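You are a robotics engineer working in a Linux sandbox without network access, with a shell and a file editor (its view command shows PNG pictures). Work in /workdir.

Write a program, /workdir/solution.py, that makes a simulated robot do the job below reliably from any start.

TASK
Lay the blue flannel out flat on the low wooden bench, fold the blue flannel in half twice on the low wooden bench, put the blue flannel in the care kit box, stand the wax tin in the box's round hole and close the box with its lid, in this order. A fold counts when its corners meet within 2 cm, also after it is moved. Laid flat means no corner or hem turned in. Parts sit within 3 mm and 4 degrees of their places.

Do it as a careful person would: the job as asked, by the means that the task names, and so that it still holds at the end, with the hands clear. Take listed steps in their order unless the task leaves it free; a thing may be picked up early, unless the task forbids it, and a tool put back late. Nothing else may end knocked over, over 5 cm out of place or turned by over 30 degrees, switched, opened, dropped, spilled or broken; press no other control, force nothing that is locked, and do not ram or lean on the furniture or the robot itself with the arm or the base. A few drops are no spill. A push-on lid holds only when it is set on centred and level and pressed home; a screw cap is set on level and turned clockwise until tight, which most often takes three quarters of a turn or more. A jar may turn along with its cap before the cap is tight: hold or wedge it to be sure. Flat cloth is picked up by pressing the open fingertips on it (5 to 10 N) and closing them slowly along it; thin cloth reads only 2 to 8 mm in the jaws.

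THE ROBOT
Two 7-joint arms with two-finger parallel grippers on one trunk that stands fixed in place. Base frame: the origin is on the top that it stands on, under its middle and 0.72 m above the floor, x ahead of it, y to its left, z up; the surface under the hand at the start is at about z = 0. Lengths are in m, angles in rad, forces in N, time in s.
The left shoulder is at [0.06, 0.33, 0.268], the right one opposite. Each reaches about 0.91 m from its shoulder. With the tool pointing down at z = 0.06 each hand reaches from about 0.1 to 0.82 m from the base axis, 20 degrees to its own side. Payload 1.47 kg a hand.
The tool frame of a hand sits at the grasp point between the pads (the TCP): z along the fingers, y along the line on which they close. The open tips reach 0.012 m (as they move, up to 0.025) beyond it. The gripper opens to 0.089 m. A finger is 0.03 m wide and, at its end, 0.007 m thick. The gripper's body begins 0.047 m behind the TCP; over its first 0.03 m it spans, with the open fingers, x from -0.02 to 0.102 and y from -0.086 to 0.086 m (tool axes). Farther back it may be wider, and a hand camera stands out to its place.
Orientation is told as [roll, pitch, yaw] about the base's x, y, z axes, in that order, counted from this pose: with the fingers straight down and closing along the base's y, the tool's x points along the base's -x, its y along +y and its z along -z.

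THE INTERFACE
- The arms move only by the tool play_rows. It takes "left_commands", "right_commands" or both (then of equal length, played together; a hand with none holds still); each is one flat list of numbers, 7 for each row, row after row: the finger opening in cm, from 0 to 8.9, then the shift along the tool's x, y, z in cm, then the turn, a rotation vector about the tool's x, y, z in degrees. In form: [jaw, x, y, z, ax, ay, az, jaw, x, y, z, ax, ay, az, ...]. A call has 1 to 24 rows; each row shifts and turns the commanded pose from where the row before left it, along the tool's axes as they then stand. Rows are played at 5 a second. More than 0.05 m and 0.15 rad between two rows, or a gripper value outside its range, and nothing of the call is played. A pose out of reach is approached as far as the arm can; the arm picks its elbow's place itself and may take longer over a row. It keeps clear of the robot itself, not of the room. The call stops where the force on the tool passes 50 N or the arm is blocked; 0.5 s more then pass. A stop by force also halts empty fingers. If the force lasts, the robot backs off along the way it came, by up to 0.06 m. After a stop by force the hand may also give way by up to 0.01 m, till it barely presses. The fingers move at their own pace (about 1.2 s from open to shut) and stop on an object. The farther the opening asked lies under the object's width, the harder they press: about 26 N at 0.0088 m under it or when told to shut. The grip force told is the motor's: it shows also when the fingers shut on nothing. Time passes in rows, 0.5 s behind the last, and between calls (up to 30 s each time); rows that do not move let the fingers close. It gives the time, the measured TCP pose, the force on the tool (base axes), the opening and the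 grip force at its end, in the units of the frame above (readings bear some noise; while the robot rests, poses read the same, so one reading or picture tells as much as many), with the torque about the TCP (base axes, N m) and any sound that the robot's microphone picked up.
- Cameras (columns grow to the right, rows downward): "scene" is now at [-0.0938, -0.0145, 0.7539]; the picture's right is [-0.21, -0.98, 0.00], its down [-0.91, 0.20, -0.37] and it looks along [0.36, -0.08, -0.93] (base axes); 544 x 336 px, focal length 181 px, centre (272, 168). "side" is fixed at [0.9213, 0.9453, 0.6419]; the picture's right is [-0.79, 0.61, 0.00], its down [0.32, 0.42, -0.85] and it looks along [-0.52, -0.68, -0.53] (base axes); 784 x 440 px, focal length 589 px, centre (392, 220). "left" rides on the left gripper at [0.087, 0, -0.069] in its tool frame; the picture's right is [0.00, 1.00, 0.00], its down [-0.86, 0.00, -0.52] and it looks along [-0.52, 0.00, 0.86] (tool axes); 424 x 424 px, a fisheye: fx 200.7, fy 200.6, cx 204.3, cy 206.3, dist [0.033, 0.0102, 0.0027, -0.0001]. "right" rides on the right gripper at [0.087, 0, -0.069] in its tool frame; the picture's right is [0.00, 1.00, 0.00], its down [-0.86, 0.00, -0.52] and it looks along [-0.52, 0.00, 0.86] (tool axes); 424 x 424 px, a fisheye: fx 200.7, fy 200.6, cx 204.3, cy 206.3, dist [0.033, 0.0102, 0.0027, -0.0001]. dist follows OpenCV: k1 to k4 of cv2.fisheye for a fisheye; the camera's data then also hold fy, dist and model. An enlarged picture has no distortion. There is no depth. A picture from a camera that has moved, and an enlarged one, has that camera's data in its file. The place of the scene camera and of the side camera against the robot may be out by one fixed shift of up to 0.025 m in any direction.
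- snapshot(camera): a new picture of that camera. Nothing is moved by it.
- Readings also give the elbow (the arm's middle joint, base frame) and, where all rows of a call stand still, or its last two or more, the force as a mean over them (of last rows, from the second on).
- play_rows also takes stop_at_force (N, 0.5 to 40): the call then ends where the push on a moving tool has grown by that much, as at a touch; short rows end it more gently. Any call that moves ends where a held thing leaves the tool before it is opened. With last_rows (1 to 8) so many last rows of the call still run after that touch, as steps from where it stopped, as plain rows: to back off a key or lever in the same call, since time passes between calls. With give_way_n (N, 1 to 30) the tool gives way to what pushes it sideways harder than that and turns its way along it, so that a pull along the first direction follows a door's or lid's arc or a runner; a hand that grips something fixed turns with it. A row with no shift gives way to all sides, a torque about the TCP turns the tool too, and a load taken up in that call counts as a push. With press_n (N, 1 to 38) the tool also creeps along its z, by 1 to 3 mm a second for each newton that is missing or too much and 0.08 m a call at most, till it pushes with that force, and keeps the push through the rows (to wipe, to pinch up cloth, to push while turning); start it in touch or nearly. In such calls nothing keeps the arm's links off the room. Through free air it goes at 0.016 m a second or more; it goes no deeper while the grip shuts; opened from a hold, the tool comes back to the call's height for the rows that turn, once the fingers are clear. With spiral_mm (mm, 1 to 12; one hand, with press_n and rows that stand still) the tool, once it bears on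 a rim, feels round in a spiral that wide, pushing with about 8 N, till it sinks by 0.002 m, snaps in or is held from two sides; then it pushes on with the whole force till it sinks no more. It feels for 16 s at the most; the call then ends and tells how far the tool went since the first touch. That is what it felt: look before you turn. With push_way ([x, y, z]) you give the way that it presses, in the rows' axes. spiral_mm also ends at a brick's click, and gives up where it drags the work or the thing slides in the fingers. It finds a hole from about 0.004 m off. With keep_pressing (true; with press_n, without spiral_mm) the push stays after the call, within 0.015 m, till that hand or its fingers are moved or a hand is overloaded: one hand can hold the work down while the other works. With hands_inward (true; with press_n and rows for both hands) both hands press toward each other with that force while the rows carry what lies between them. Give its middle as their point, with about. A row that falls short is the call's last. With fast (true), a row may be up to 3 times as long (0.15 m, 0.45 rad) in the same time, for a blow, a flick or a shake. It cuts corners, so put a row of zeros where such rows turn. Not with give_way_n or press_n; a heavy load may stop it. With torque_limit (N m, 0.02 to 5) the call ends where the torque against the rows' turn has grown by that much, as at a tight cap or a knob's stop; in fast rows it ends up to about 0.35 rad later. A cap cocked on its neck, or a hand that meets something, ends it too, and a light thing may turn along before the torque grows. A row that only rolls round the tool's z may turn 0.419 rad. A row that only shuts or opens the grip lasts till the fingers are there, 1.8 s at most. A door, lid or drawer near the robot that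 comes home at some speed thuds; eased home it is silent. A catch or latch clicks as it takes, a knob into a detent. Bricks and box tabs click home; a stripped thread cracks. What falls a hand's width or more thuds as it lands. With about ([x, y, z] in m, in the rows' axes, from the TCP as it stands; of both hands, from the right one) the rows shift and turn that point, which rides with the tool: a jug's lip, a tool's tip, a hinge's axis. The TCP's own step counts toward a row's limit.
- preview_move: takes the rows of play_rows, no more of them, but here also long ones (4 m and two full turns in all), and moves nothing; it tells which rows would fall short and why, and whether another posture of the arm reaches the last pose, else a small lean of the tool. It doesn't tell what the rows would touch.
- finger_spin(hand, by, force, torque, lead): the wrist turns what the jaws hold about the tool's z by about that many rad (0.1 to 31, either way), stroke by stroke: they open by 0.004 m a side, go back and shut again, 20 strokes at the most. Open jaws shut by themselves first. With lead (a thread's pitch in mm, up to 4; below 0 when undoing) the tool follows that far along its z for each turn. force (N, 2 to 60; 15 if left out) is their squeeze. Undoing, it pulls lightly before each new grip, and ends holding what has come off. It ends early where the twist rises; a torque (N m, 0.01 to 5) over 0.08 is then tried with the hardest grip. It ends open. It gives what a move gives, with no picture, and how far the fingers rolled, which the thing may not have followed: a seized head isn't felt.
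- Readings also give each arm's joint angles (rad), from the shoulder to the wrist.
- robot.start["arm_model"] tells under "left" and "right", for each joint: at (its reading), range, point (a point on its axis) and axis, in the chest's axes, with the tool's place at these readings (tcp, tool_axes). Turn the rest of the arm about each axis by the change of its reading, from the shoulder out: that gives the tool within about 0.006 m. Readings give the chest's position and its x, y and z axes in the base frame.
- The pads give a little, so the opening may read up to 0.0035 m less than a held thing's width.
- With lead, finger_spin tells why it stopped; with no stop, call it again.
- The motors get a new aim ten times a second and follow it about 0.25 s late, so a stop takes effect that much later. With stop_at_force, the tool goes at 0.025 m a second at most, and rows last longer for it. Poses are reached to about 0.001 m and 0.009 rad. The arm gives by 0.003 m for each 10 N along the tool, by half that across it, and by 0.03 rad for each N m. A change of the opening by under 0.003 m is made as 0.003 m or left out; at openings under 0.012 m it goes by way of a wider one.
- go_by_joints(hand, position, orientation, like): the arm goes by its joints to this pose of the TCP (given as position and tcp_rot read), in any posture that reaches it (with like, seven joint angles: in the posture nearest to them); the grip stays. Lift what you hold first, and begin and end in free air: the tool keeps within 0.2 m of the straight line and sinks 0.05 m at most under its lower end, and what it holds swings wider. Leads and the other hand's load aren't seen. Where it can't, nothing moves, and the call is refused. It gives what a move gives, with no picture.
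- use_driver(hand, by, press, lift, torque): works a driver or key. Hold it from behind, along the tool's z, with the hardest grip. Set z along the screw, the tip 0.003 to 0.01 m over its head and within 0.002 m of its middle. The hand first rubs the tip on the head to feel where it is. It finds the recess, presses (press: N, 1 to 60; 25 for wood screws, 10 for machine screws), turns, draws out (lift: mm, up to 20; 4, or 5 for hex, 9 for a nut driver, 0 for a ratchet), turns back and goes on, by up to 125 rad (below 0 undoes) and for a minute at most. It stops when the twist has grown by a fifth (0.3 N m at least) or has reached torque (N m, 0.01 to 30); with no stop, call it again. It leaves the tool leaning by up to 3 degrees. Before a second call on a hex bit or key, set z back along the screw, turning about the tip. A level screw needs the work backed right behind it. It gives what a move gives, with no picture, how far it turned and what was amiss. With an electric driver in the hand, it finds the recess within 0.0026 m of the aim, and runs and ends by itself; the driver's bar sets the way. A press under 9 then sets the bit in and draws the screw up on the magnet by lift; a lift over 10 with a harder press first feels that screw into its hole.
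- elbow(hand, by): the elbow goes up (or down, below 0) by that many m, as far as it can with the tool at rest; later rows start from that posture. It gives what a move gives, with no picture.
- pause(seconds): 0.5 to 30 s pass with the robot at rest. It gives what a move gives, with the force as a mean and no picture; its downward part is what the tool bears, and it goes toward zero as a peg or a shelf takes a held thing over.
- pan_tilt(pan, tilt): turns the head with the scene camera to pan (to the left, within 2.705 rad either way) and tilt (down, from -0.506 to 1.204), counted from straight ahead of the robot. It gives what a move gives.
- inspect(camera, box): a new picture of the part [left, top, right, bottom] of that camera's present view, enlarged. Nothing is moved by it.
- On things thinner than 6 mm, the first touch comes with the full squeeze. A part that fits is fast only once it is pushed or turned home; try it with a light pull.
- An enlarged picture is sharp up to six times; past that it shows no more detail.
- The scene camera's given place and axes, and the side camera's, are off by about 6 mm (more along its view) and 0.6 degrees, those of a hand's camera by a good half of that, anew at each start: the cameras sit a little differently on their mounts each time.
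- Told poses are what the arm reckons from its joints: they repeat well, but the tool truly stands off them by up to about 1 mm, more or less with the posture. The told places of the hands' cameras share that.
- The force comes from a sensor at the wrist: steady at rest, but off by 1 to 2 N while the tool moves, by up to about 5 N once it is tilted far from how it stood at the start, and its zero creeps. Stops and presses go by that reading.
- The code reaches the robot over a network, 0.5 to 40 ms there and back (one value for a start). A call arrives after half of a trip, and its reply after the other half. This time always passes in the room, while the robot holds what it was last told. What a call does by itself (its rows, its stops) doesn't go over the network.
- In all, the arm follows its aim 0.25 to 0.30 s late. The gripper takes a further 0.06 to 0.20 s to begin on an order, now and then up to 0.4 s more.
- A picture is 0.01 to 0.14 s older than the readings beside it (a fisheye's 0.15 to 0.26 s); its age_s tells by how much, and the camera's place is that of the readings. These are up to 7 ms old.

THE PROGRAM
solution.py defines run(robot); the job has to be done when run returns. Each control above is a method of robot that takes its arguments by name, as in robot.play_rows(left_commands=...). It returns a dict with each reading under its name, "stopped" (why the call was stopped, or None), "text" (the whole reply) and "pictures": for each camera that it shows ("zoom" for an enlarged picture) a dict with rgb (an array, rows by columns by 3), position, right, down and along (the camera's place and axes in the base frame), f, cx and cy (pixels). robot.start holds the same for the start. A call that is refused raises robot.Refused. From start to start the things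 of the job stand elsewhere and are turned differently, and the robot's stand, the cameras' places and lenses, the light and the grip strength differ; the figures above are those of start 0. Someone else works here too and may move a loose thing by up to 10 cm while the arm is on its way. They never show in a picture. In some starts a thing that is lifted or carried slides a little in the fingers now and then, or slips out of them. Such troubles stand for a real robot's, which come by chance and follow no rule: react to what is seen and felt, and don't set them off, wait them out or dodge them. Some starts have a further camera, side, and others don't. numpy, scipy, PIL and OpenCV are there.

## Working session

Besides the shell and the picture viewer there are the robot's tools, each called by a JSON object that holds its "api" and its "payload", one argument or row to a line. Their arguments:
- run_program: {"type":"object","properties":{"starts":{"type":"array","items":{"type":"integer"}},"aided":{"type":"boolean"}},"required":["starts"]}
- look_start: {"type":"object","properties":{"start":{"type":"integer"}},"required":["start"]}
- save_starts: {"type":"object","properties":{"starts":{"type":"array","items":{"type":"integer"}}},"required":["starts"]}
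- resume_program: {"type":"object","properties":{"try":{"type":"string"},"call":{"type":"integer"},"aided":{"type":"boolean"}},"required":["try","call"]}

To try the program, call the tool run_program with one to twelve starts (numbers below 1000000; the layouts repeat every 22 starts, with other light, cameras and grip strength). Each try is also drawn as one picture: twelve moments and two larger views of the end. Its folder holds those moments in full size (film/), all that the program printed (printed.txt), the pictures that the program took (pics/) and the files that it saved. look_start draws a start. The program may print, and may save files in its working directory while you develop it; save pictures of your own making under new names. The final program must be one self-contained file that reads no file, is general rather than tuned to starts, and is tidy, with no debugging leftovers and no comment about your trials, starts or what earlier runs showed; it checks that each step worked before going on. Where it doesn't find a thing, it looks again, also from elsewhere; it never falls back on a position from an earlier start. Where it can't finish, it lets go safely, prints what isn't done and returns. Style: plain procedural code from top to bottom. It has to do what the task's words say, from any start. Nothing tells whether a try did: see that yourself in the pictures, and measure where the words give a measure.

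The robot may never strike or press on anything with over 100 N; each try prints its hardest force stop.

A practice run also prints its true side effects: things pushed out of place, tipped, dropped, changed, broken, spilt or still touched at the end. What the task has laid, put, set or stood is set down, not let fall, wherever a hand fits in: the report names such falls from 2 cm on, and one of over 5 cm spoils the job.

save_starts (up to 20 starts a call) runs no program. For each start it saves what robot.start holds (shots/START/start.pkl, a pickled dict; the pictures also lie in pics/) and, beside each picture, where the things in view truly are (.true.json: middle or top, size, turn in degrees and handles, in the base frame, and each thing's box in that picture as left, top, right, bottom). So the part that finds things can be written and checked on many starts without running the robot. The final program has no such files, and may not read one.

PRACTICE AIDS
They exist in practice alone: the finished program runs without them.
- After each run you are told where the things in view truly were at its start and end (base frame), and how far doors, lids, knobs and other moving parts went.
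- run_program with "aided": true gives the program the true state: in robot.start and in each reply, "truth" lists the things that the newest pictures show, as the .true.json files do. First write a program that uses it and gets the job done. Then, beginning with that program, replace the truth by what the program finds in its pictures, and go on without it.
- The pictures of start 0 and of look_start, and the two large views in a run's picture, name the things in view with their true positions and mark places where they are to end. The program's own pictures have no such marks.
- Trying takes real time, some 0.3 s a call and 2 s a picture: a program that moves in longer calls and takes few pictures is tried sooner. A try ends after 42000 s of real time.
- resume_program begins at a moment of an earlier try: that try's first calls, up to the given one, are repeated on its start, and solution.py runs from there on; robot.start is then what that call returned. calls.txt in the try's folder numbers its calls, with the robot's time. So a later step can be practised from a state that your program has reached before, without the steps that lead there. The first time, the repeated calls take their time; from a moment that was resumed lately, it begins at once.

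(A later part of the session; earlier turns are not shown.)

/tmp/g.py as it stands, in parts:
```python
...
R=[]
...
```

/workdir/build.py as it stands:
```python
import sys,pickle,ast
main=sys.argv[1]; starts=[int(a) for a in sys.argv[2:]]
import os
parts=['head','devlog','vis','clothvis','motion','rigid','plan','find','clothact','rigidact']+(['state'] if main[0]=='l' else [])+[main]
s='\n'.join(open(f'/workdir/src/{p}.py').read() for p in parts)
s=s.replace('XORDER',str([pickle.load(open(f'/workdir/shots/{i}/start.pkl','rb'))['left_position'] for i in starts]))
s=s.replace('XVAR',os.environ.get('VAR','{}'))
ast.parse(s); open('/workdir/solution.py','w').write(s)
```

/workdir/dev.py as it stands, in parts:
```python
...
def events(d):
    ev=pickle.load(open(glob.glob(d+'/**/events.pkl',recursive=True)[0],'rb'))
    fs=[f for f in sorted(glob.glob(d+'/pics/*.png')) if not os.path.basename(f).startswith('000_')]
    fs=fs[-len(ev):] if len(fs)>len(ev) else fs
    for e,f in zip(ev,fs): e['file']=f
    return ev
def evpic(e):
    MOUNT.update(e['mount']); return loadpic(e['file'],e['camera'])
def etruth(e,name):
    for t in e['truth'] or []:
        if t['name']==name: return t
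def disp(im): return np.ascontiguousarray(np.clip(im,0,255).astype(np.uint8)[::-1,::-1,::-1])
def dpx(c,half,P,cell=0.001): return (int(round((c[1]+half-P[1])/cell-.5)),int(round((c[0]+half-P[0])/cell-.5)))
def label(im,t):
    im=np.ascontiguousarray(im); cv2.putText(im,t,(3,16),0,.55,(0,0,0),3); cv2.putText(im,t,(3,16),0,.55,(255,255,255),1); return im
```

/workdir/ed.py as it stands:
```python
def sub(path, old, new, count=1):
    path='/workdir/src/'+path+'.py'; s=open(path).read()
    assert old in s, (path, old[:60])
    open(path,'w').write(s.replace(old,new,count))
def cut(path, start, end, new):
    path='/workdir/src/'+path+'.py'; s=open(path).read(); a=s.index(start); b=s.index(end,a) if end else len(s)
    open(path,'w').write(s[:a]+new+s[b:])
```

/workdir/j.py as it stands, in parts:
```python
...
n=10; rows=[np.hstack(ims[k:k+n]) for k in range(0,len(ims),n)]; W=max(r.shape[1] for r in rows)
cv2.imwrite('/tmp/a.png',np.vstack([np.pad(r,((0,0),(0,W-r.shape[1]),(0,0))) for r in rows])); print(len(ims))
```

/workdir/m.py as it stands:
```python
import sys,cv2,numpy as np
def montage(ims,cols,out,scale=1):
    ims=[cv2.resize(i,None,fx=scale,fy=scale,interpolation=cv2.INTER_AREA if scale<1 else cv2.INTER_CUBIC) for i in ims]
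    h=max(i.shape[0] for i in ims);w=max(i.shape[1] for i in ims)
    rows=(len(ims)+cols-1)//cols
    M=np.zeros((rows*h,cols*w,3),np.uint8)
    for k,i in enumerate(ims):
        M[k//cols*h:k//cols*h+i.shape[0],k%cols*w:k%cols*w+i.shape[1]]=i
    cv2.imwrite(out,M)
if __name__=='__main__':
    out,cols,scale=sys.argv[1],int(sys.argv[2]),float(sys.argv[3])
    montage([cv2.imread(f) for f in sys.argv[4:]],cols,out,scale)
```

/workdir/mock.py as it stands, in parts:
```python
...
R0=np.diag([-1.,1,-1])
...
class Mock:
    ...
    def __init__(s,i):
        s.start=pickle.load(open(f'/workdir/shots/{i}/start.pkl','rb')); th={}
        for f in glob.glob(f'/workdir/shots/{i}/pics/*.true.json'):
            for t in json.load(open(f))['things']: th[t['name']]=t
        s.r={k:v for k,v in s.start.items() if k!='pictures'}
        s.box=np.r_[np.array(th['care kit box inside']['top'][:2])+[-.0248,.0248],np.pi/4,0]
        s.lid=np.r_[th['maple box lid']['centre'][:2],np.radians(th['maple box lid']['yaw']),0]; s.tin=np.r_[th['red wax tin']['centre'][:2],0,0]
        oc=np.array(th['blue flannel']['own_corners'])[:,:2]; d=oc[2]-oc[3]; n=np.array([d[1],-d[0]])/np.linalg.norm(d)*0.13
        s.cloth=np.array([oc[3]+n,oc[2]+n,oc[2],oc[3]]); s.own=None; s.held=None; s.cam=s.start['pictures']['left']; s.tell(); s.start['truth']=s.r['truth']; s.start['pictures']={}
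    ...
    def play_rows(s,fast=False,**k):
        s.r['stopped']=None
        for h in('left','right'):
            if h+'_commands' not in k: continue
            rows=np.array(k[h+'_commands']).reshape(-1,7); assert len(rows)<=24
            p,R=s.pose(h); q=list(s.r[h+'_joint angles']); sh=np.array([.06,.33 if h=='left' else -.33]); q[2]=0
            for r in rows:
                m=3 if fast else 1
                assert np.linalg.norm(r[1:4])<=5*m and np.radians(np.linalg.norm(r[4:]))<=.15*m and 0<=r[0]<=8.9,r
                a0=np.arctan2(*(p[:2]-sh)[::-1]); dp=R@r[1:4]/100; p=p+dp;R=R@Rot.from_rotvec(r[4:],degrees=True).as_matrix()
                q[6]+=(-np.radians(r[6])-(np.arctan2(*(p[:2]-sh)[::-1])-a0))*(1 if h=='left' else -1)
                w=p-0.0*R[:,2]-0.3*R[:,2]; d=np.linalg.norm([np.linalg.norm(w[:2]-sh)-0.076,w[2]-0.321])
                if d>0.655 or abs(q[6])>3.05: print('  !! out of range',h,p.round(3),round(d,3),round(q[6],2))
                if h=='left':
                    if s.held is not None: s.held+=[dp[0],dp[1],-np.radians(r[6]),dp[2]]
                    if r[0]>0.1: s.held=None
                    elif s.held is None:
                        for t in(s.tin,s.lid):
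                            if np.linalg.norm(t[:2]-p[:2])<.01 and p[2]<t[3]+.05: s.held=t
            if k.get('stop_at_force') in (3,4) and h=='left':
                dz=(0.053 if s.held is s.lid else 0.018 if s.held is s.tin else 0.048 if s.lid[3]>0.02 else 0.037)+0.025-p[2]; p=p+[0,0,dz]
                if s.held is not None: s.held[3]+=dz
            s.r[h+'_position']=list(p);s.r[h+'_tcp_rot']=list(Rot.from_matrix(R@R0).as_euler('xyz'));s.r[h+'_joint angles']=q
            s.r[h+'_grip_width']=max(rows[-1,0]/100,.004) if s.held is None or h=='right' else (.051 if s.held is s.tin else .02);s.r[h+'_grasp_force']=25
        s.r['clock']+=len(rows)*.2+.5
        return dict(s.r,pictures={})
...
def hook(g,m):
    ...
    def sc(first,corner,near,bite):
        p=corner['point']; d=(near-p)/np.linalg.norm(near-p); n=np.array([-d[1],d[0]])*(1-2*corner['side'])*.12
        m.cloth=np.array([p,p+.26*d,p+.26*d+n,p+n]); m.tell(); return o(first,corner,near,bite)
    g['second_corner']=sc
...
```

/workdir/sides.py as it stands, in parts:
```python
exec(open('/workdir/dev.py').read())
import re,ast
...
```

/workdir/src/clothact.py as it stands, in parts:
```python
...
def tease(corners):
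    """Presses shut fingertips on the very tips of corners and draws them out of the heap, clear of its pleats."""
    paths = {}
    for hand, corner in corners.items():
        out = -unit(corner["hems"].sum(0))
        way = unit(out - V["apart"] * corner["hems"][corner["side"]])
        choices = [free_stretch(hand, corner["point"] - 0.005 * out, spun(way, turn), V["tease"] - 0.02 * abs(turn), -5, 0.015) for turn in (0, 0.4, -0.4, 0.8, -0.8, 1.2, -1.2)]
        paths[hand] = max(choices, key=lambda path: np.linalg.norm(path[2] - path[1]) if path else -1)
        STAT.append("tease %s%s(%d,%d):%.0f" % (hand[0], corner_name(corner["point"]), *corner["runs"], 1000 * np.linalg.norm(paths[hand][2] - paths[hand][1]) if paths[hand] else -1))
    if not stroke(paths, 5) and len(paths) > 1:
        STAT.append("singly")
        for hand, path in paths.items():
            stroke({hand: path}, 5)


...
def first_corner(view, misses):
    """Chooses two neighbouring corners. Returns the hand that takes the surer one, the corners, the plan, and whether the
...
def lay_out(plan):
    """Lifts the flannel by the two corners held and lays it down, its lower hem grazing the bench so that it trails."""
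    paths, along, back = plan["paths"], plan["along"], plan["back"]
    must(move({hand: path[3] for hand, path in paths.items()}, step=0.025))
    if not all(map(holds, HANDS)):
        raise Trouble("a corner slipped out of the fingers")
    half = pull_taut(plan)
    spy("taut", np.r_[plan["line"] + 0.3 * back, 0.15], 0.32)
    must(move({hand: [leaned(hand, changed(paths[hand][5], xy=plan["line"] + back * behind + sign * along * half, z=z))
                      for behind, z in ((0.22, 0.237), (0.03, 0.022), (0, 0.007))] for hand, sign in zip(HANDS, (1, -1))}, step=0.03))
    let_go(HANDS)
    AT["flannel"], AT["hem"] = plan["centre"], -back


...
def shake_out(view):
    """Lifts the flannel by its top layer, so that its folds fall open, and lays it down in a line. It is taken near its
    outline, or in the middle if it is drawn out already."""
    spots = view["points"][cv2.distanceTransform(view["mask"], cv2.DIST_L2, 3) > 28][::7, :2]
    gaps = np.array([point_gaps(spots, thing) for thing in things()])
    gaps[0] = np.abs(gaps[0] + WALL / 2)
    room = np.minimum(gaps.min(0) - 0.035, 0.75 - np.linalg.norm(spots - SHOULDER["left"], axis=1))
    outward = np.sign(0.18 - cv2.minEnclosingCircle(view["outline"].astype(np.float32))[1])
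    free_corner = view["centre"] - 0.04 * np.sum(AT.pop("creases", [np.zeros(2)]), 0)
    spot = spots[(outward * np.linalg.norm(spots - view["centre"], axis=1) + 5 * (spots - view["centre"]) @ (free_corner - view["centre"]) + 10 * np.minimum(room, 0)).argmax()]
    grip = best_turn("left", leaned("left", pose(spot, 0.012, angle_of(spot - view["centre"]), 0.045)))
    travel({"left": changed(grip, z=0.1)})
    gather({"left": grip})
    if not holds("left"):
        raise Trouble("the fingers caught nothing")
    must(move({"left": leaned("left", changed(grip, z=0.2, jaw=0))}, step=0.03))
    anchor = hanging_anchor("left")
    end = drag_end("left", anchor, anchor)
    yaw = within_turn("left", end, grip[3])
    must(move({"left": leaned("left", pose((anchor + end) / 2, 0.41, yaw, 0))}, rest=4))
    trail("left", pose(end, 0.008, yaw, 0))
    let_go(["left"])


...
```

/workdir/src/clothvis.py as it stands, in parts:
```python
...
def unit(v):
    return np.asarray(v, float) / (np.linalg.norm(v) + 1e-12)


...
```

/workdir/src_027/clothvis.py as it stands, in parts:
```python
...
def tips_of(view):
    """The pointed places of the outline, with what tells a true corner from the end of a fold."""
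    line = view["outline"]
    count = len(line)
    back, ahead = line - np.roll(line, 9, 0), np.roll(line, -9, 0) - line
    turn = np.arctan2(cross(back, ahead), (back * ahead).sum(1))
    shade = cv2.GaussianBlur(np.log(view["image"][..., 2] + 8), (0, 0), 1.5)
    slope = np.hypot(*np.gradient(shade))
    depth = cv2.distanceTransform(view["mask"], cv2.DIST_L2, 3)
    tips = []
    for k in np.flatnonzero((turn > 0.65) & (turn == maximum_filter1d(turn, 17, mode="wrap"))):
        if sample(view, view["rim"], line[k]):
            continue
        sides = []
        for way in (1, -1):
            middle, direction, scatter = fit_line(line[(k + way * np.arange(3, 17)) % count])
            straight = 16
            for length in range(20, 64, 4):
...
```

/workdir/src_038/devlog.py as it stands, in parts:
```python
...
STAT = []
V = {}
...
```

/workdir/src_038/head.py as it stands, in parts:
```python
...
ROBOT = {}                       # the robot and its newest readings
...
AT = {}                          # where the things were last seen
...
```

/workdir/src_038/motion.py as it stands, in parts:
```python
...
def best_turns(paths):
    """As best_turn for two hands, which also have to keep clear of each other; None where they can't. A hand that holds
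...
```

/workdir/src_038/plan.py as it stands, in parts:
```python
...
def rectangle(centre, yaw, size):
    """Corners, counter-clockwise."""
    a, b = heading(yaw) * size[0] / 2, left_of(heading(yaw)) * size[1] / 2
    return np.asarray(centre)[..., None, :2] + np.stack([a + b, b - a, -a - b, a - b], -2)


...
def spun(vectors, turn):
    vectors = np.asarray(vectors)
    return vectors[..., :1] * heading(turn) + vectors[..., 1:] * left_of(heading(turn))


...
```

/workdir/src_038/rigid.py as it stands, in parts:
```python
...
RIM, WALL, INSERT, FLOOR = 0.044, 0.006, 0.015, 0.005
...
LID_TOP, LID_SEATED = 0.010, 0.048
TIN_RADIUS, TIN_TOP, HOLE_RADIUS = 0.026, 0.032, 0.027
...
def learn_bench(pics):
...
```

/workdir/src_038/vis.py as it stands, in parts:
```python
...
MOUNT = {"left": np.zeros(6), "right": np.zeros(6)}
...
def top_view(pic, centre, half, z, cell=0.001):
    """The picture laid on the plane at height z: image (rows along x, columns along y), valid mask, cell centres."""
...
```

```bash
cd /workdir && cat > /tmp/e.py <<'EOF'
from ed import *
M='clothact'
sub(M,'''    spots = view["points"][cv2.distanceTransform(view["mask"], cv2.DIST_L2, 3) > 28][::7, :2]''','''    depth = cv2.distanceTransform(view["mask"], cv2.DIST_L2, 3)
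    spots = view["points"][depth > min(28, 0.7 * depth.max())][::7, :2]''')
sub(M,'''    AT["flannel"], AT["hem"] = plan["centre"], -back
''','''    AT["flannel"], AT["hem"], AT["creases"] = plan["centre"], -back, []
''')
sub(M,'''np.sum(AT.pop("creases", [np.zeros(2)]), 0)''','''sum(AT.pop("creases", []))''')
EOF
PYTHONPATH=. python3 /tmp/e.py && python3 build.py e7 2 3 6 9 10 13 15 16 17 18 19 21 && sed -i 's/m.cloth=np.array(\[p,p+.26\*d/m.cloth=np.array([p,p+.26*d/' mock.py && (timeout 550 python3 mock.py 2 6 2>&1 | cut -c1-330 & timeout 550 python3 mock.py 16 17 2>&1 | cut -c1-330; wait)
```

```text
k 0
real 78
2 @17
 
 19s sNone a0.27 [130 130 180 180] o0.99 z10: pair(l1* r0)drag48 (60,60)z7.0 tease l1(60,60):60 
 45s sNone a0.27 [130 130 180 180] o0.99 z10: pair(l2* r3)drag0 (60,60)z7.0 tease l2(60,60):60 
 71s sNone a0.27 [130 130 180 180] o0.99 z10: pair(l1* r0)drag48 (60,60)z7.0 tease l1(60,60):60 
 97s sNone a0.27 [130 130 180 180] o0.99 z10: pair(l1* r0)drag0 (60,60)z7.0 tease l1(60,60):60 
 123s sNone a0.27 [130 130 180 180] o0.99 z10: pair(l2* r3)drag48 (60,60)z7.0 tease l2(60,60):60 
 149s sNone a0.27 [130 130 180 180] o0.99 z10: shake l4.0 
 172s sNone a0.27 [130 130 180 180] o0.99 z10: pair(l1* r0)drag48 (60,60)z7.0 tease l1(60,60):60 
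 197s sNone a0.27 [130 130 180 180] o0.99 z10: pair(l1* r0)drag0 (60,60)z7.0 tease l1(60,60):60 
 223s sNone a0.27 [130 130 180 180] o0.99 z10: pair(l1* r0)drag48 (60,60)z7.0 tease l1(60,60):60 
 249s sNone a0.27 [130 130 180 180] o0.99 z10: pair(l2* r3)drag0 (60,60)z7.0 tease l2(60,60):60 
 275s sNone a0.27 [130 130 180 180] o0.99 z10: pair(l2* r3)drag48 (60,60)z7.0 tease l2(60,60):60 
 301s sNone a0.27 [130 130 180 180] o0.99 z10: shake l4.0 
 324s sNone a0.27 [130 130 180 180] o0.99 z10: pair(l2* r3)drag48 (60,60)z7.0 tease l2(60,60):60 
 350s sNone a0.27 [130 130 180 180] o0.99 z10: pair(l1* r0)drag0 (60,60)z7.0 tease l1(60,60):60 
 376s sNone a0.27 [130 130 180 180] o0.99 z10: pair(l2* r3)drag48 (60,60)z7.0 tease l2(60,60):60 !! the flannel would not lie as it should
k 2
real 74
6 @17
 
 19s sNone a0.30 [130 130 233 233] o0.99 z10: pair(l2* rx)drag180 (60,60)z7.0 tease l2(60,60):60 
 45s sNone a0.30 [130 130 233 233] o0.99 z10: pair(l2* rx)drag181 (60,60)z7.0 tease l2(60,60):60 
 71s sNone a0.30 [130 130 233 233] o0.99 z10: pair(l2* rx)drag186 (60,60)z7.0 tease l2(60,60):60 
 97s sNone a0.30 [130 130 233 233] o0.99 z10: pair(l2* rx)drag189 (60,60)z7.0 tease l2(60,60):60 
 123s sNone a0.30 [130 130 233 233] o0.99 z10: pair(l2* rx)drag187 (60,60)z7.0 tease l2(60,60):60 
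 149s sNone a0.30 [130 130 233 233] o0.99 z10: shake l4.0 
 172s sNone a0.31 [130 130 233 233] o0.99 z10: pair(l2* rx)drag166 (60,60)z7.0 tease l2(60,60):60 
 197s sNone a0.30 [130 130 233 233] o0.99 z10: pair(l2* rx)drag172 (60,60)z7.0 tease l2(60,60):60 
 223s sNone a0.30 [130 130 233 233] o0.99 z10: pair(l2* rx)drag184 (60,60)z7.0 tease l2(60,60):60 
 249s sNone a0.30 [130 130 233 233] o0.99 z10: pair(l2* rx)drag189 (60,60)z7.0 tease l2(60,60):60 
 275s sNone a0.30 [130 130 233 233] o0.99 z10: pair(l2* rx)drag187 (60,60)z7.0 tease l2(60,60):60 
 301s sNone a0.30 [130 130 233 233] o0.99 z10: shake l4.0 
 324s sNone a0.31 [130 130 233 233] o0.99 z10: pair(l2* rx)drag179 (60,60)z7.0 tease l2(60,60):60 
 350s sNone a0.30 [130 130 233 233] o0.99 z10: pair(l2* rx)drag183 (60,60)z7.0 tease l2(60,60):60 
 376s sNone a0.30 [130 130 233 233] o0.99 z10: pair(l2* rx)drag183 (60,60)z7.0 tease l2(60,60):60 !! the flannel would not lie as it should
k 7
real 74
16 @17
 
 19s sNone a0.26 [130 130 169 169] o0.99 z10: pair(l1* rx)drag256 (60,60)z7.0 tease l1(60,60):56 
 45s sNone a0.26 [130 130 169 169] o0.99 z10: pair(l2* r3)drag1 (60,60)z7.0 tease l2(60,60):80 
 71s sNone a0.26 [130 130 169 169] o0.99 z10: pair(l2* r3)drag59 (60,60)z7.0 tease l2(60,60):80 
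 98s sNone a0.26 [130 130 169 169] o0.99 z10: pair(l1* r0)drag11 (60,60)z7.0 tease l1(60,60):56 
 124s sNone a0.26 [130 130 169 169] o0.99 z10: pair(l1* rx)drag251 (60,60)z7.0 tease l1(60,60):56 
 149s sNone a0.26 [130 130 169 169] o0.99 z10: shake l4.0 
 172s sNone a0.26 [130 130 169 169] o0.99 z10: pair(l2* r3)drag59 (60,60)z7.0 tease l2(60,60):80 
 198s sNone a0.26 [130 130 169 169] o0.99 z10: pair(l1* r0)drag1 (60,60)z7.0 tease l1(60,60):56 
 224s sNone a0.26 [130 130 169 169] o0.99 z10: pair(l2* r3)drag59 (60,60)z7.0 tease l2(60,60):80 
 251s sNone a0.26 [130 130 169 169] o0.99 z10: pair(l2* r3)drag11 (60,60)z7.0 tease l2(60,60):80 
 277s sNone a0.26 [130 130 169 169] o0.99 z10: pair(l2* r3)drag59 (60,60)z7.0 tease l2(60,60):80 
 304s sNone a0.26 [130 130 169 169] o0.99 z10: shake l4.0 
 326s sNone a0.26 [130 130 169 169] o0.99 z10: pair(l2* r3)drag59 (60,60)z7.0 tease l2(60,60):80 
 353s sNone a0.26 [130 130 169 169] o0.99 z10: pair(l2* r3)drag1 (60,60)z7.0 tease l2(60,60):80 
 379s sNone a0.26 [130 130 169 169] o0.99 z10: pair(l2* r3)drag59 (60,60)z7.0 tease l2(60,60):80 !! the flannel would not lie as it should
k 8
real 82
17 @17
 
 19s sNone a0.28 [130 130 184 184] o0.99 z10: pair(l1* r0)drag43 (60,60)z7.0 tease l1(60,60):60 
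 45s sNone a0.28 [130 130 184 184] o0.99 z10: pair(l2* r3)drag0 (60,60)z7.0 tease l2(60,60):60 
 71s sNone a0.28 [130 130 184 184] o0.99 z10: pair(l2* r3)drag43 (60,60)z7.0 tease l2(60,60):60 
 97s sNone a0.28 [130 130 184 184] o0.99 z10: pair(l1* r0)drag0 (60,60)z7.0 tease l1(60,60):60 
 123s sNone a0.28 [130 130 184 184] o0.99 z10: pair(l2* r3)drag44 (60,60)z7.0 tease l2(60,60):60 
 149s sNone a0.28 [130 130 184 184] o0.99 z10: shake l4.0 
 172s sNone a0.28 [130 130 184 184] o0.99 z10: pair(l1* r0)drag43 (60,60)z7.0 tease l1(60,60):60 
 197s sNone a0.28 [130 130 184 184] o0.99 z10: pair(l2* r3)drag0 (60,60)z7.0 tease l2(60,60):60 
 223s sNone a0.28 [130 130 184 184] o0.99 z10: pair(l1* r0)drag43 (60,60)z7.0 tease l1(60,60):60 
 249s sNone a0.28 [130 130 184 184] o0.99 z10: pair(l1* r0)drag0 (60,60)z7.0 tease l1(60,60):60 
 275s sNone a0.28 [130 130 184 184] o0.99 z10: pair(l2* r3)drag44 (60,60)z7.0 tease l2(60,60):60 
 301s sNone a0.28 [130 130 184 184] o0.99 z10: shake l4.0 
 324s sNone a0.28 [130 130 184 184] o0.99 z10: pair(l1* r0)drag43 (60,60)z7.0 tease l1(60,60):60 
 350s sNone a0.28 [130 130 184 184] o0.99 z10: pair(l2* r3)drag0 (60,60)z7.0 tease l2(60,60):60 
 376s sNone a0.28 [130 130 184 184] o0.99 z10: pair(l1* r0)drag43 (60,60)z7.0 tease l1(60,60):60 !! the flannel would not lie as it should
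```

```bash
cd /workdir && cat dev.py && python3 - <<'EOF'
s=open('mock.py').read()
s=s.replace("            s.r[h+'_position']=list(p);s.r[h+'_tcp_rot']=list(Rot.from_matrix(R@R0)","            if k.get('press_n') and p[2]<0.04: p[2]=0.0263\n            s.r[h+'_position']=list(p);s.r[h+'_tcp_rot']=list(Rot.from_matrix(R@R0)",1)
open('mock.py','w').write(s)
EOF
cat > teasev.py <<'EOF'
"""teasev.py cols NNN_S... : what the present code would do at the first survey of those runs"""
exec(open('/workdir/dev.py').read())
ims=[]
V.update({"apart":0.3,"tease":0.07})
for spec in sys.argv[2:]:
    d='/workdir/runs/'+spec.replace('_','_start'); ev=events(d)
    k=next(i for i,e in enumerate(ev) if e['tag']=='close'); E=ev[k-1:k+7]; E=[e for e in E if e['tag'] in('close','survey')]
    learn_bench([evpic(x) for x in ev[:3]]); MOUNT.update(E[-1]['mount'])
    tr=lambda n:next(etruth(x,n) for x in ev if etruth(x,n))
    box,lid,tin,t=(tr(n) for n in('care kit box','maple box lid','red wax tin','blue flannel'))
    AT.update(box=np.r_[box['centre'][:2],np.radians(box['yaw']),RIM,0,0],lid=np.r_[lid['centre'][:2],np.radians(lid['yaw']),LID_TOP,0,0],tin=np.r_[tin['centre'][:2],0,TIN_TOP,0,0])
    ROBOT.update(truth=[t],clock=0)
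    measured=lambda h:E[-1]['pose'][h]; holds=lambda h:False
    circle=lambda *a,**k:([evpic(e) for e in E if e['tag']=='survey'],[evpic(e) for e in E if e['tag']=='close'])
    c=np.array(t['centre'][:2]); STAT.clear(); drawn=[]
    def stroke(paths,press):
        ok=all(paths.values()) and (best_turns(paths) if len(paths)>1 else paths)
        if ok: drawn.extend(ok.values())
        return bool(ok)
    try:
        first,corners,plan,look=first_corner({'outline':rectangle(c,0,(.2,.2))},0)
        pl={h:x for h,x in corners.items() if 'doubt' in x and min(x['runs'])<52}
        if pl: tease(pl)
    except Trouble as e: STAT.append(str(e))
    print(spec,*STAT)
    half=.2; r=.001; im=top_view(evpic(E[-2]),c,half,.003,r)[0]; im=disp(255*(im/np.percentile(im,99.5)).clip(0,1))
    for j,p in enumerate(t['own_corners']): q=dpx(c,half,np.array(p),r); cv2.circle(im,q,2,(0,0,255),-1); cv2.putText(im,'%d'%j,(q[0]+4,q[1]),0,.5,(0,255,255),1)
    for path in drawn:
        for p in path[1:]: cv2.polylines(im,[np.array([dpx(c,half,x,r) for x in rectangle(p,p[3],(.03,.014))])],True,(0,255,0),1)
    ims.append(label(im,spec))
montage(ims,int(sys.argv[1]),'/tmp/a.png',1)
EOF
python3 teasev.py 4 037_2 037_3 037_6 037_9 037_10 038_13 038_15 038_16 038_17 038_18 038_19 038_21
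```

```text
import glob,json,sys,pickle,os,time
from m import montage
for _f in ('head','vis','clothvis','motion','rigid','plan'):
    if os.path.exists(f'/workdir/src/{_f}.py'): exec(open(f'/workdir/src/{_f}.py').read())
np.set_printoptions(precision=4,suppress=True,linewidth=170)
def log(*a): print(*a)
def loadpic(f,camera=None):
    p=json.load(open(f.replace('.png','.json')))
    for k in('position','right','down','along'):p[k]=np.array(p[k])
    p['rgb']=cv2.imread(f)[...,::-1].copy()
    p['camera']=camera or f.split('_')[-1][:-4]
    return p
def load(i):
    s=pickle.load(open(f'/workdir/shots/{i}/start.pkl','rb'));th={}
    for f in glob.glob(f'/workdir/shots/{i}/pics/*.true.json'):
        for t in json.load(open(f))['things']: th[t['name']]=t
    for k,p in s['pictures'].items(): p['camera']=k
    return s,th
def events(d):
    ev=pickle.load(open(glob.glob(d+'/**/events.pkl',recursive=True)[0],'rb'))
    fs=[f for f in sorted(glob.glob(d+'/pics/*.png')) if not os.path.basename(f).startswith('000_')]
    fs=fs[-len(ev):] if len(fs)>len(ev) else fs
    for e,f in zip(ev,fs): e['file']=f
    return ev
def evpic(e):
    MOUNT.update(e['mount']); return loadpic(e['file'],e['camera'])
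def etruth(e,name):
    for t in e['truth'] or []:
        if t['name']==name: return t
def disp(im): return np.ascontiguousarray(np.clip(im,0,255).astype(np.uint8)[::-1,::-1,::-1])
def dpx(c,half,P,cell=0.001): return (int(round((c[1]+half-P[1])/cell-.5)),int(round((c[0]+half-P[0])/cell-.5)))
def label(im,t):
    im=np.ascontiguousarray(im); cv2.putText(im,t,(3,16),0,.55,(0,0,0),3); cv2.putText(im,t,(3,16),0,.55,(255,255,255),1); return imTraceback (most recent call last):
  File "/workdir/teasev.py", line 4, in <module>
    V.update({"apart":0.3,"tease":0.07})
    ^
NameError: name 'V' is not defined
```

View /tmp/a.png

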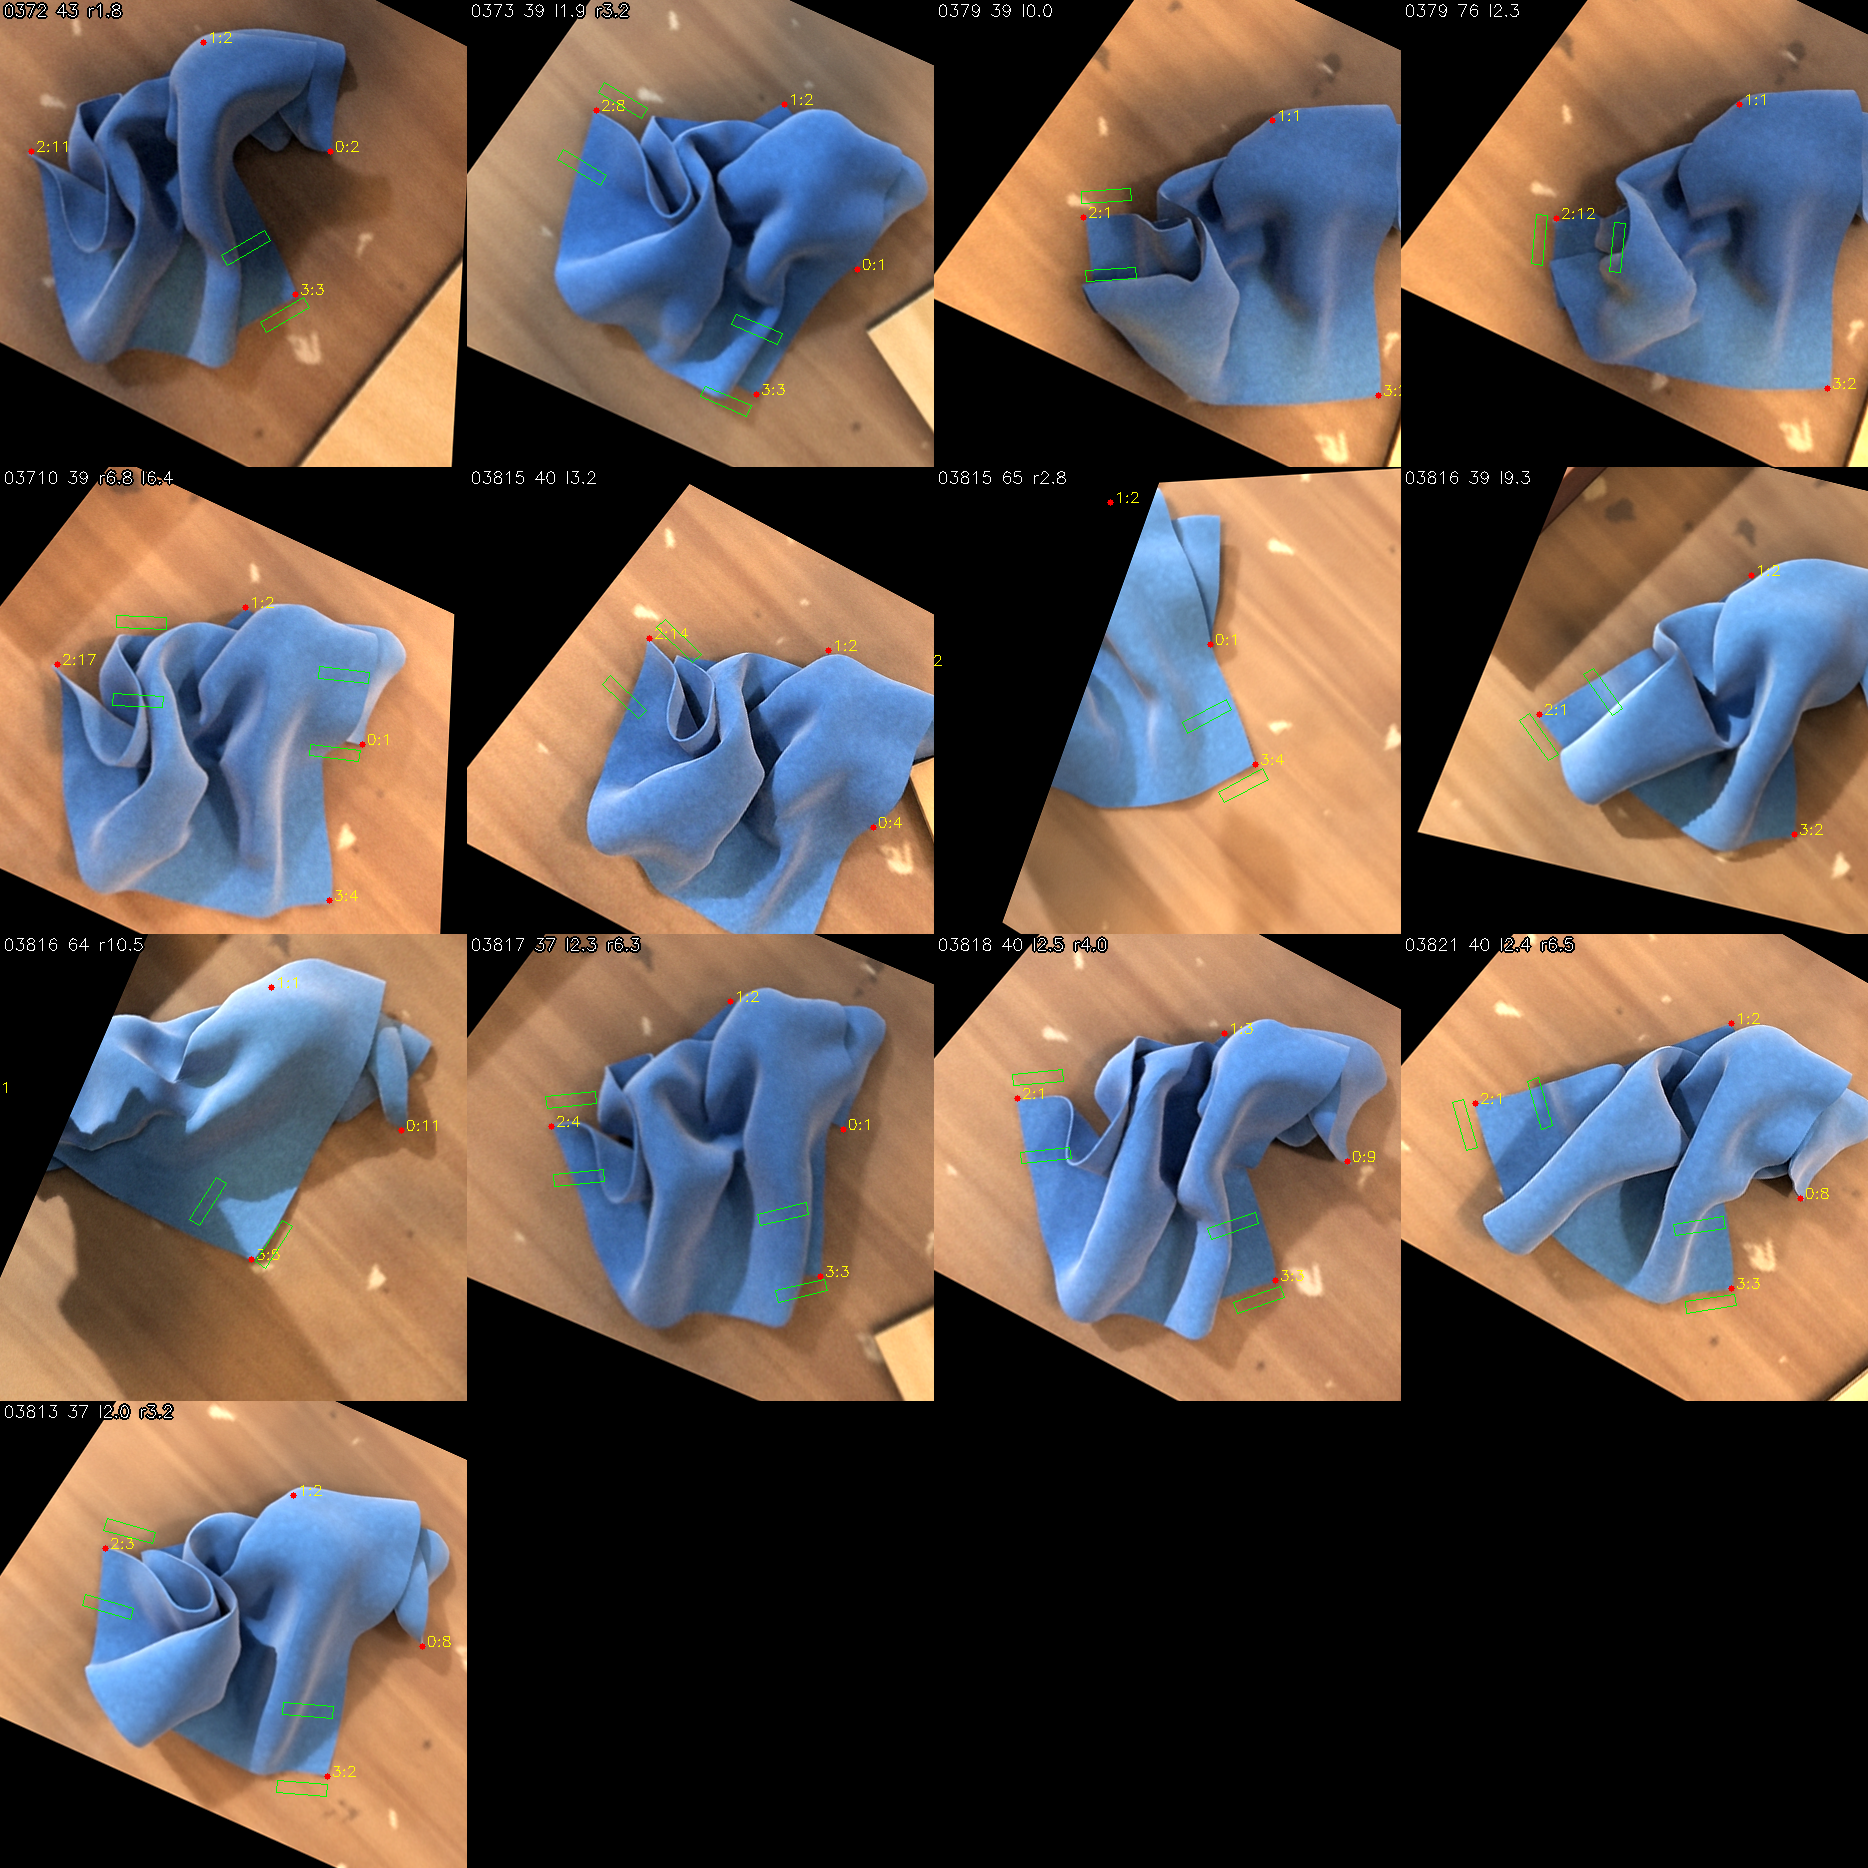

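```bash
cd /workdir && python3 - <<'EOF'
s=open('teasev.py').read()
s=s.replace("ims=[]\n","for _f in('devlog','find','clothact'): exec(open(f'/workdir/src/{_f}.py').read())\nlog=lambda *a:None\nims=[]\n",1)
open('teasev.py','w').write(s)
EOF
python3 teasev.py 4 037_2 037_3 037_6 037_9 037_10 038_13 038_15 038_16 038_17 038_18 038_19 038_21
```

```text
Traceback (most recent call last):
  File "/workdir/teasev.py", line 23, in <module>
    first,corners,plan,look=first_corner({'outline':rectangle(c,0,(.2,.2))},0)
                            ~~~~~~~~~~~~^^^^^^^^^^^^^^^^^^^^^^^^^^^^^^^^^^^^^^
  File "<string>", line 160, in first_corner
  File "<string>", line 110, in corners_around
  File "<string>", line 76, in note_corners
  File "<string>", line 69, in corner_name
  File "<string>", line 19, in truth
KeyError: 'robot'
```

```bash
cd /workdir && sed -i 's/    ROBOT.update(truth=\[t\],clock=0)/    truth=lambda n:t/' teasev.py && python3 teasev.py 4 037_2 037_3 037_6 037_9 037_10 038_13 038_15 038_16 038_17 038_18 038_19 038_21
```

```text
037_2 pair(l2 r3*)drag0 tease l2(40,24):70 tease r3(60,44):62
037_3 pair(l2* r3)drag0 tease l2(60,30):70 tease r3(60,18):70
037_6 pair(l2* rx)drag182 tease l2(60,30):70
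037_9 pair(l2* rx)drag169 tease l2(38,32):70
037_10 pair(lx r0*)drag5 tease lx(32,24):70 tease r0(40,18):70
038_13 pair(l2* r3)drag0 tease l2(60,24):70 tease r3(60,44):70
038_15 pair(l2* rx)drag211 tease l2(60,20):70
038_16 pair(l2* r3)drag42 tease l2(26,58):70 tease r3(60,50):70
038_17 pair(l2* r3)drag27 tease l2(60,20):70 tease r3(60,16):57
038_18 pair(l2* r3)drag0 tease l2(60,32):70 tease r3(60,40):70
038_19 pair(l2* r3)drag0
038_21 pair(l2* r3)drag0
```

View /tmp/a.png

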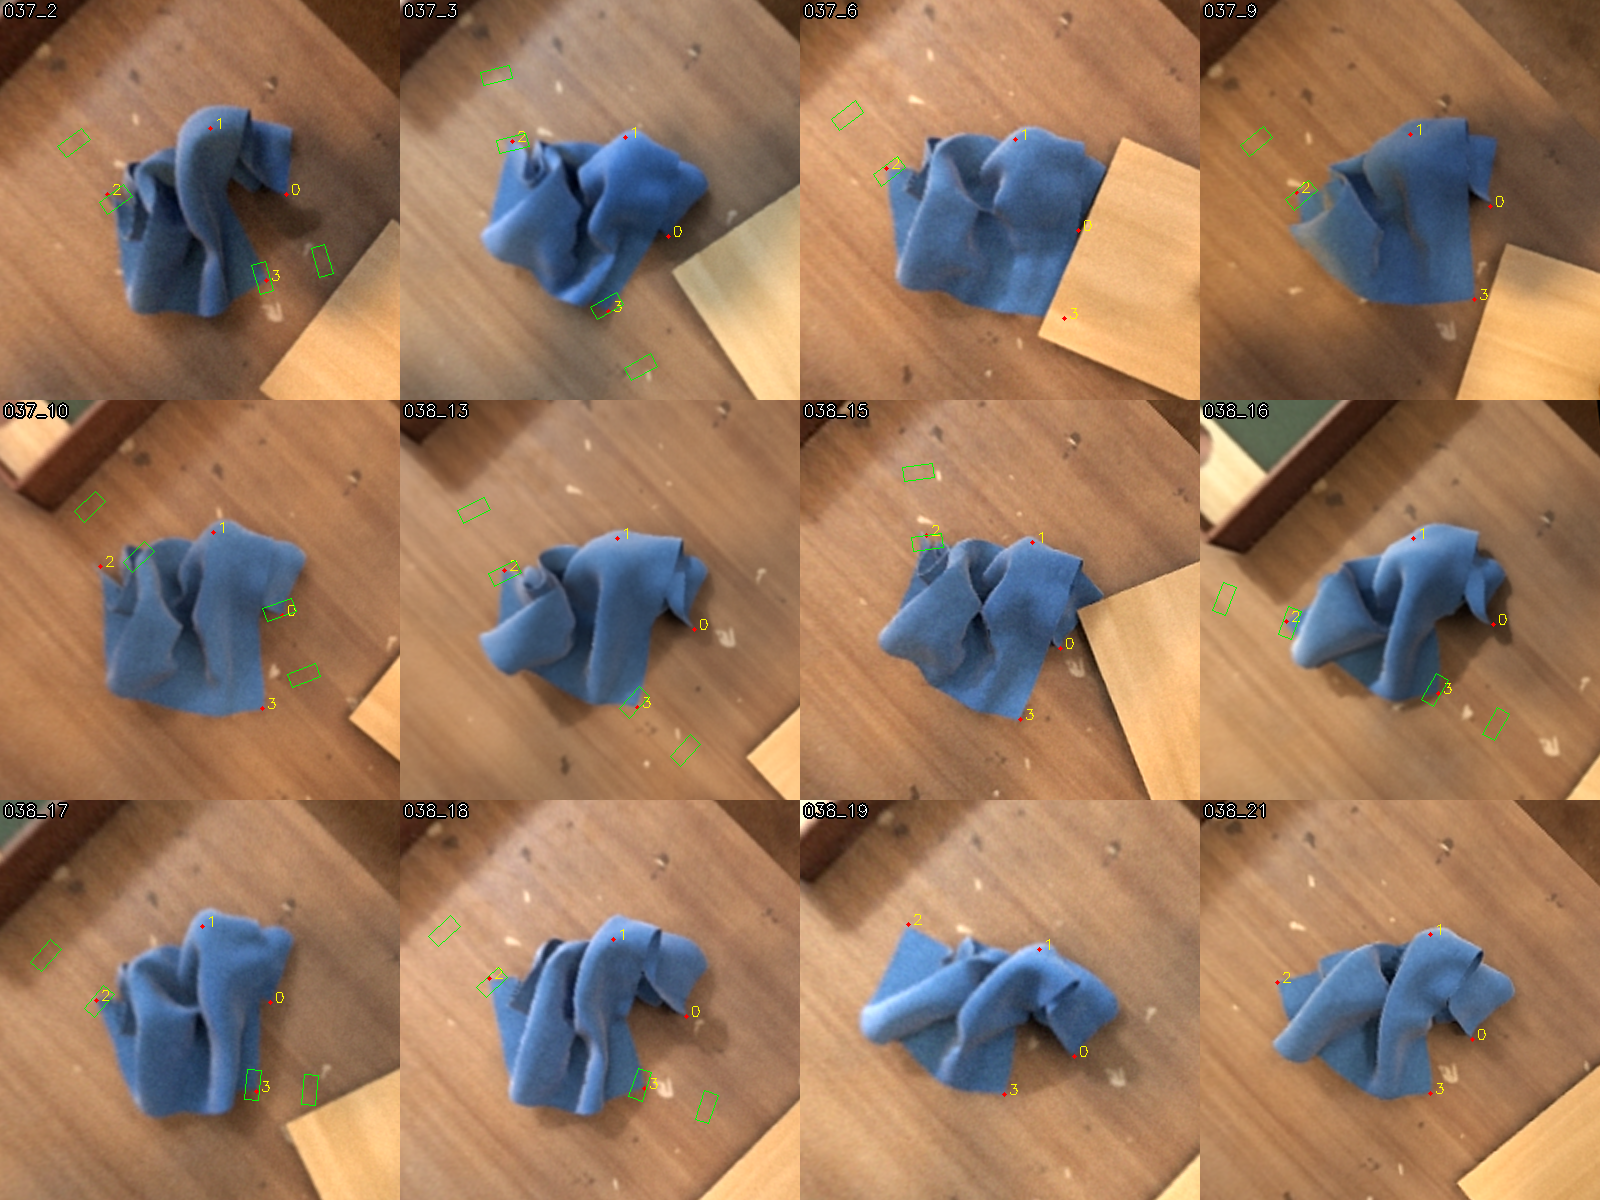

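```bash
cd /workdir && cat > /tmp/e.py <<'EOF'
from ed import *
M='clothact'
sub(M,'''        out = -unit(corner["hems"].sum(0))
        way = unit(out - V["apart"] * corner["hems"][corner["side"]])
''','''        out, straighter = -unit(corner["hems"].sum(0)), int(np.argmax(corner["runs"]))
        way = spun(-corner["hems"][straighter], 0.8 - 1.6 * straighter)
''')
EOF
PYTHONPATH=. python3 /tmp/e.py && python3 build.py e7 2 3 6 9 10 13 15 16 17 18 19 21 && (timeout 550 python3 mock.py 2 6 2>&1 | cut -c1-230 & timeout 550 python3 mock.py 16 2>&1 | cut -c1-230; python3 teasev.py 4 037_2 037_3 038_17 038_16; wait)
```

```text
k 7
real 23
16 @17
 
 19s sNone a0.26 [130 130 169 169] o0.99 z10: pair(l1* rx)drag256 (60,60)z1.3 l4.0 pair(l0* r1)drag0 (60,60)z1.3 r4.0 span291 
 75s sNone a0.96 D0/-0 [280 280 296 296] o0.99 z10: hem0 295 l3:41/r2:41 
 89s s0 a1.01 D17/16 [296 296 296 296] o0.99 z10: diag 31 in45 pull9.7 
 103s s0 a1.01 D17/17 [296 296 296 296] o0.99 z10: diag 31 in45 pull10.0 
 117s s0 a1.01 D17/16 [296 296 296 296] o0.99 z10: diag 31 in45 pull9.6 
 131s s0 a1.02 D17/17 [296 296 296 296] o0.99 z10: way-51 turn-7 tip0.35 l4.0/r4.0 sym148,148,-148,-148 l4.0/r4.0 
 156s s1 a0.51 [148 148 296 296] o0.99 z10: hem l way9 turn-30 tip0.55 
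   g45 l4.0/r4.0 sym-148,-148,148,148 l4.0/r4.0 
 181s s2 a0.26 [148 148 150 150] o0.99 z10: l4.0 l4.0 l4.0 
 202s s2 a0.24 [150 150 150 150] o0.99 z10: @204
 l51.0 held x0.0 z-13.0 s1.12/1.49 touch-0.0 top18.0 tin off1.1 @237
 lid z10.5 t0.2 l20.0 held x-0.1 z0.1 a0.0 s1.00 touch0.0 lid z48.3 t0.1 top48.0 pressed48.0 @274

037_2 pair(l2 r3*)drag0 tease l2(40,24):70 tease r3(60,44):60
037_3 pair(l2* r3)drag0 tease l2(60,30):70 tease r3(60,18):70
038_17 pair(l2* r3)drag27 tease l2(60,20):70 tease r3(60,16):54
038_16 pair(l2* r3)drag42 tease l2(26,58):70 tease r3(60,50):70
k 0
real 24
2 @17
 
 19s sNone a0.27 [130 130 180 180] o0.99 z10: pair(l1* r0)drag48 (60,60)z1.3 l4.0 pair(l0* r1)drag0 (60,60)z1.3 r4.0 span291 
 73s sNone a0.96 D0/0 [280 280 296 296] o0.99 z10: hem0 295 l3:42/r2:42 
 87s s0 a1.01 D17/16 [296 296 296 296] o0.99 z10: diag 31 in45 pull9.7 
 101s s0 a1.01 D17/16 [296 296 296 296] o0.99 z10: diag 31 in45 pull9.7 
 115s s0 a1.01 D17/17 [296 296 296 296] o0.99 z10: diag 31 in45 pull10.0 
 129s s0 a1.01 D17/16 [296 296 296 296] o0.99 z10: way-51 turn-7 tip0.35 l4.0/r4.0 sym148,148,-148,-148 l4.0/r4.0 
 154s s1 a0.51 [148 148 296 296] o0.99 z10: hem l way9 turn-30 tip0.55 
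   g45 l4.0/r4.0 sym-148,-148,148,148 l4.0/r4.0 
 179s s2 a0.26 [148 148 150 150] o0.99 z10: l4.0 l4.0 l4.0 
 200s s2 a0.24 [150 150 150 150] o0.99 z10: @202
 l51.0 held x-0.4 z-13.0 s1.12/1.49 touch-0.0 top18.0 tin off1.4 @235
 lid z10.4 t0.1 l20.0 held x0.1 z0.1 a-0.0 s1.00 touch0.0 lid z48.3 t0.1 top48.0 pressed48.0 @272

k 2
real 23
6 @17
 
 19s sNone a0.30 [130 130 233 233] o0.99 z10: pair(l2* rx)drag180 (60,60)z1.3 l4.0 pair(l0* r1)drag0 (60,60)z1.3 r4.0 span291 
 74s sNone a0.96 D0/-0 [280 280 296 296] o0.99 z10: hem0 296 l0:34/r1:20 
 88s s0 a1.01 D17/17 [296 296 296 296] o0.99 z10: diag 31 in45 pull9.9 
 102s s0 a1.01 D17/17 [296 296 296 296] o0.99 z10: diag 31 in45 pull9.9 
 116s s0 a1.01 D17/15 [296 296 296 296] o0.99 z10: diag 31 in45 pull9.5 
 130s s0 a1.01 D17/17 [296 296 296 296] o0.99 z10: way-51 turn-7 tip0.35 l4.0/r4.0 sym148,148,-148,-148 l4.0/r4.0 
 154s s1 a0.51 [148 148 296 296] o0.99 z10: hem l way9 turn-30 tip0.55 
   g45 l4.0/r4.0 sym-148,-148,148,148 l4.0/r4.0 
 179s s2 a0.26 [148 148 150 150] o0.99 z10: l4.0 l4.0 l4.0 
 200s s2 a0.24 [150 150 150 150] o0.99 z10: @202
 l51.0 held x0.4 z-13.0 s1.14/1.48 touch-0.0 top18.0 tin off0.7 @234
 lid z10.4 t0.1 l20.0 held x0.1 z0.1 a0.0 s1.00 touch0.0 lid z48.3 t0.0 top48.0 pressed48.0 @270
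```

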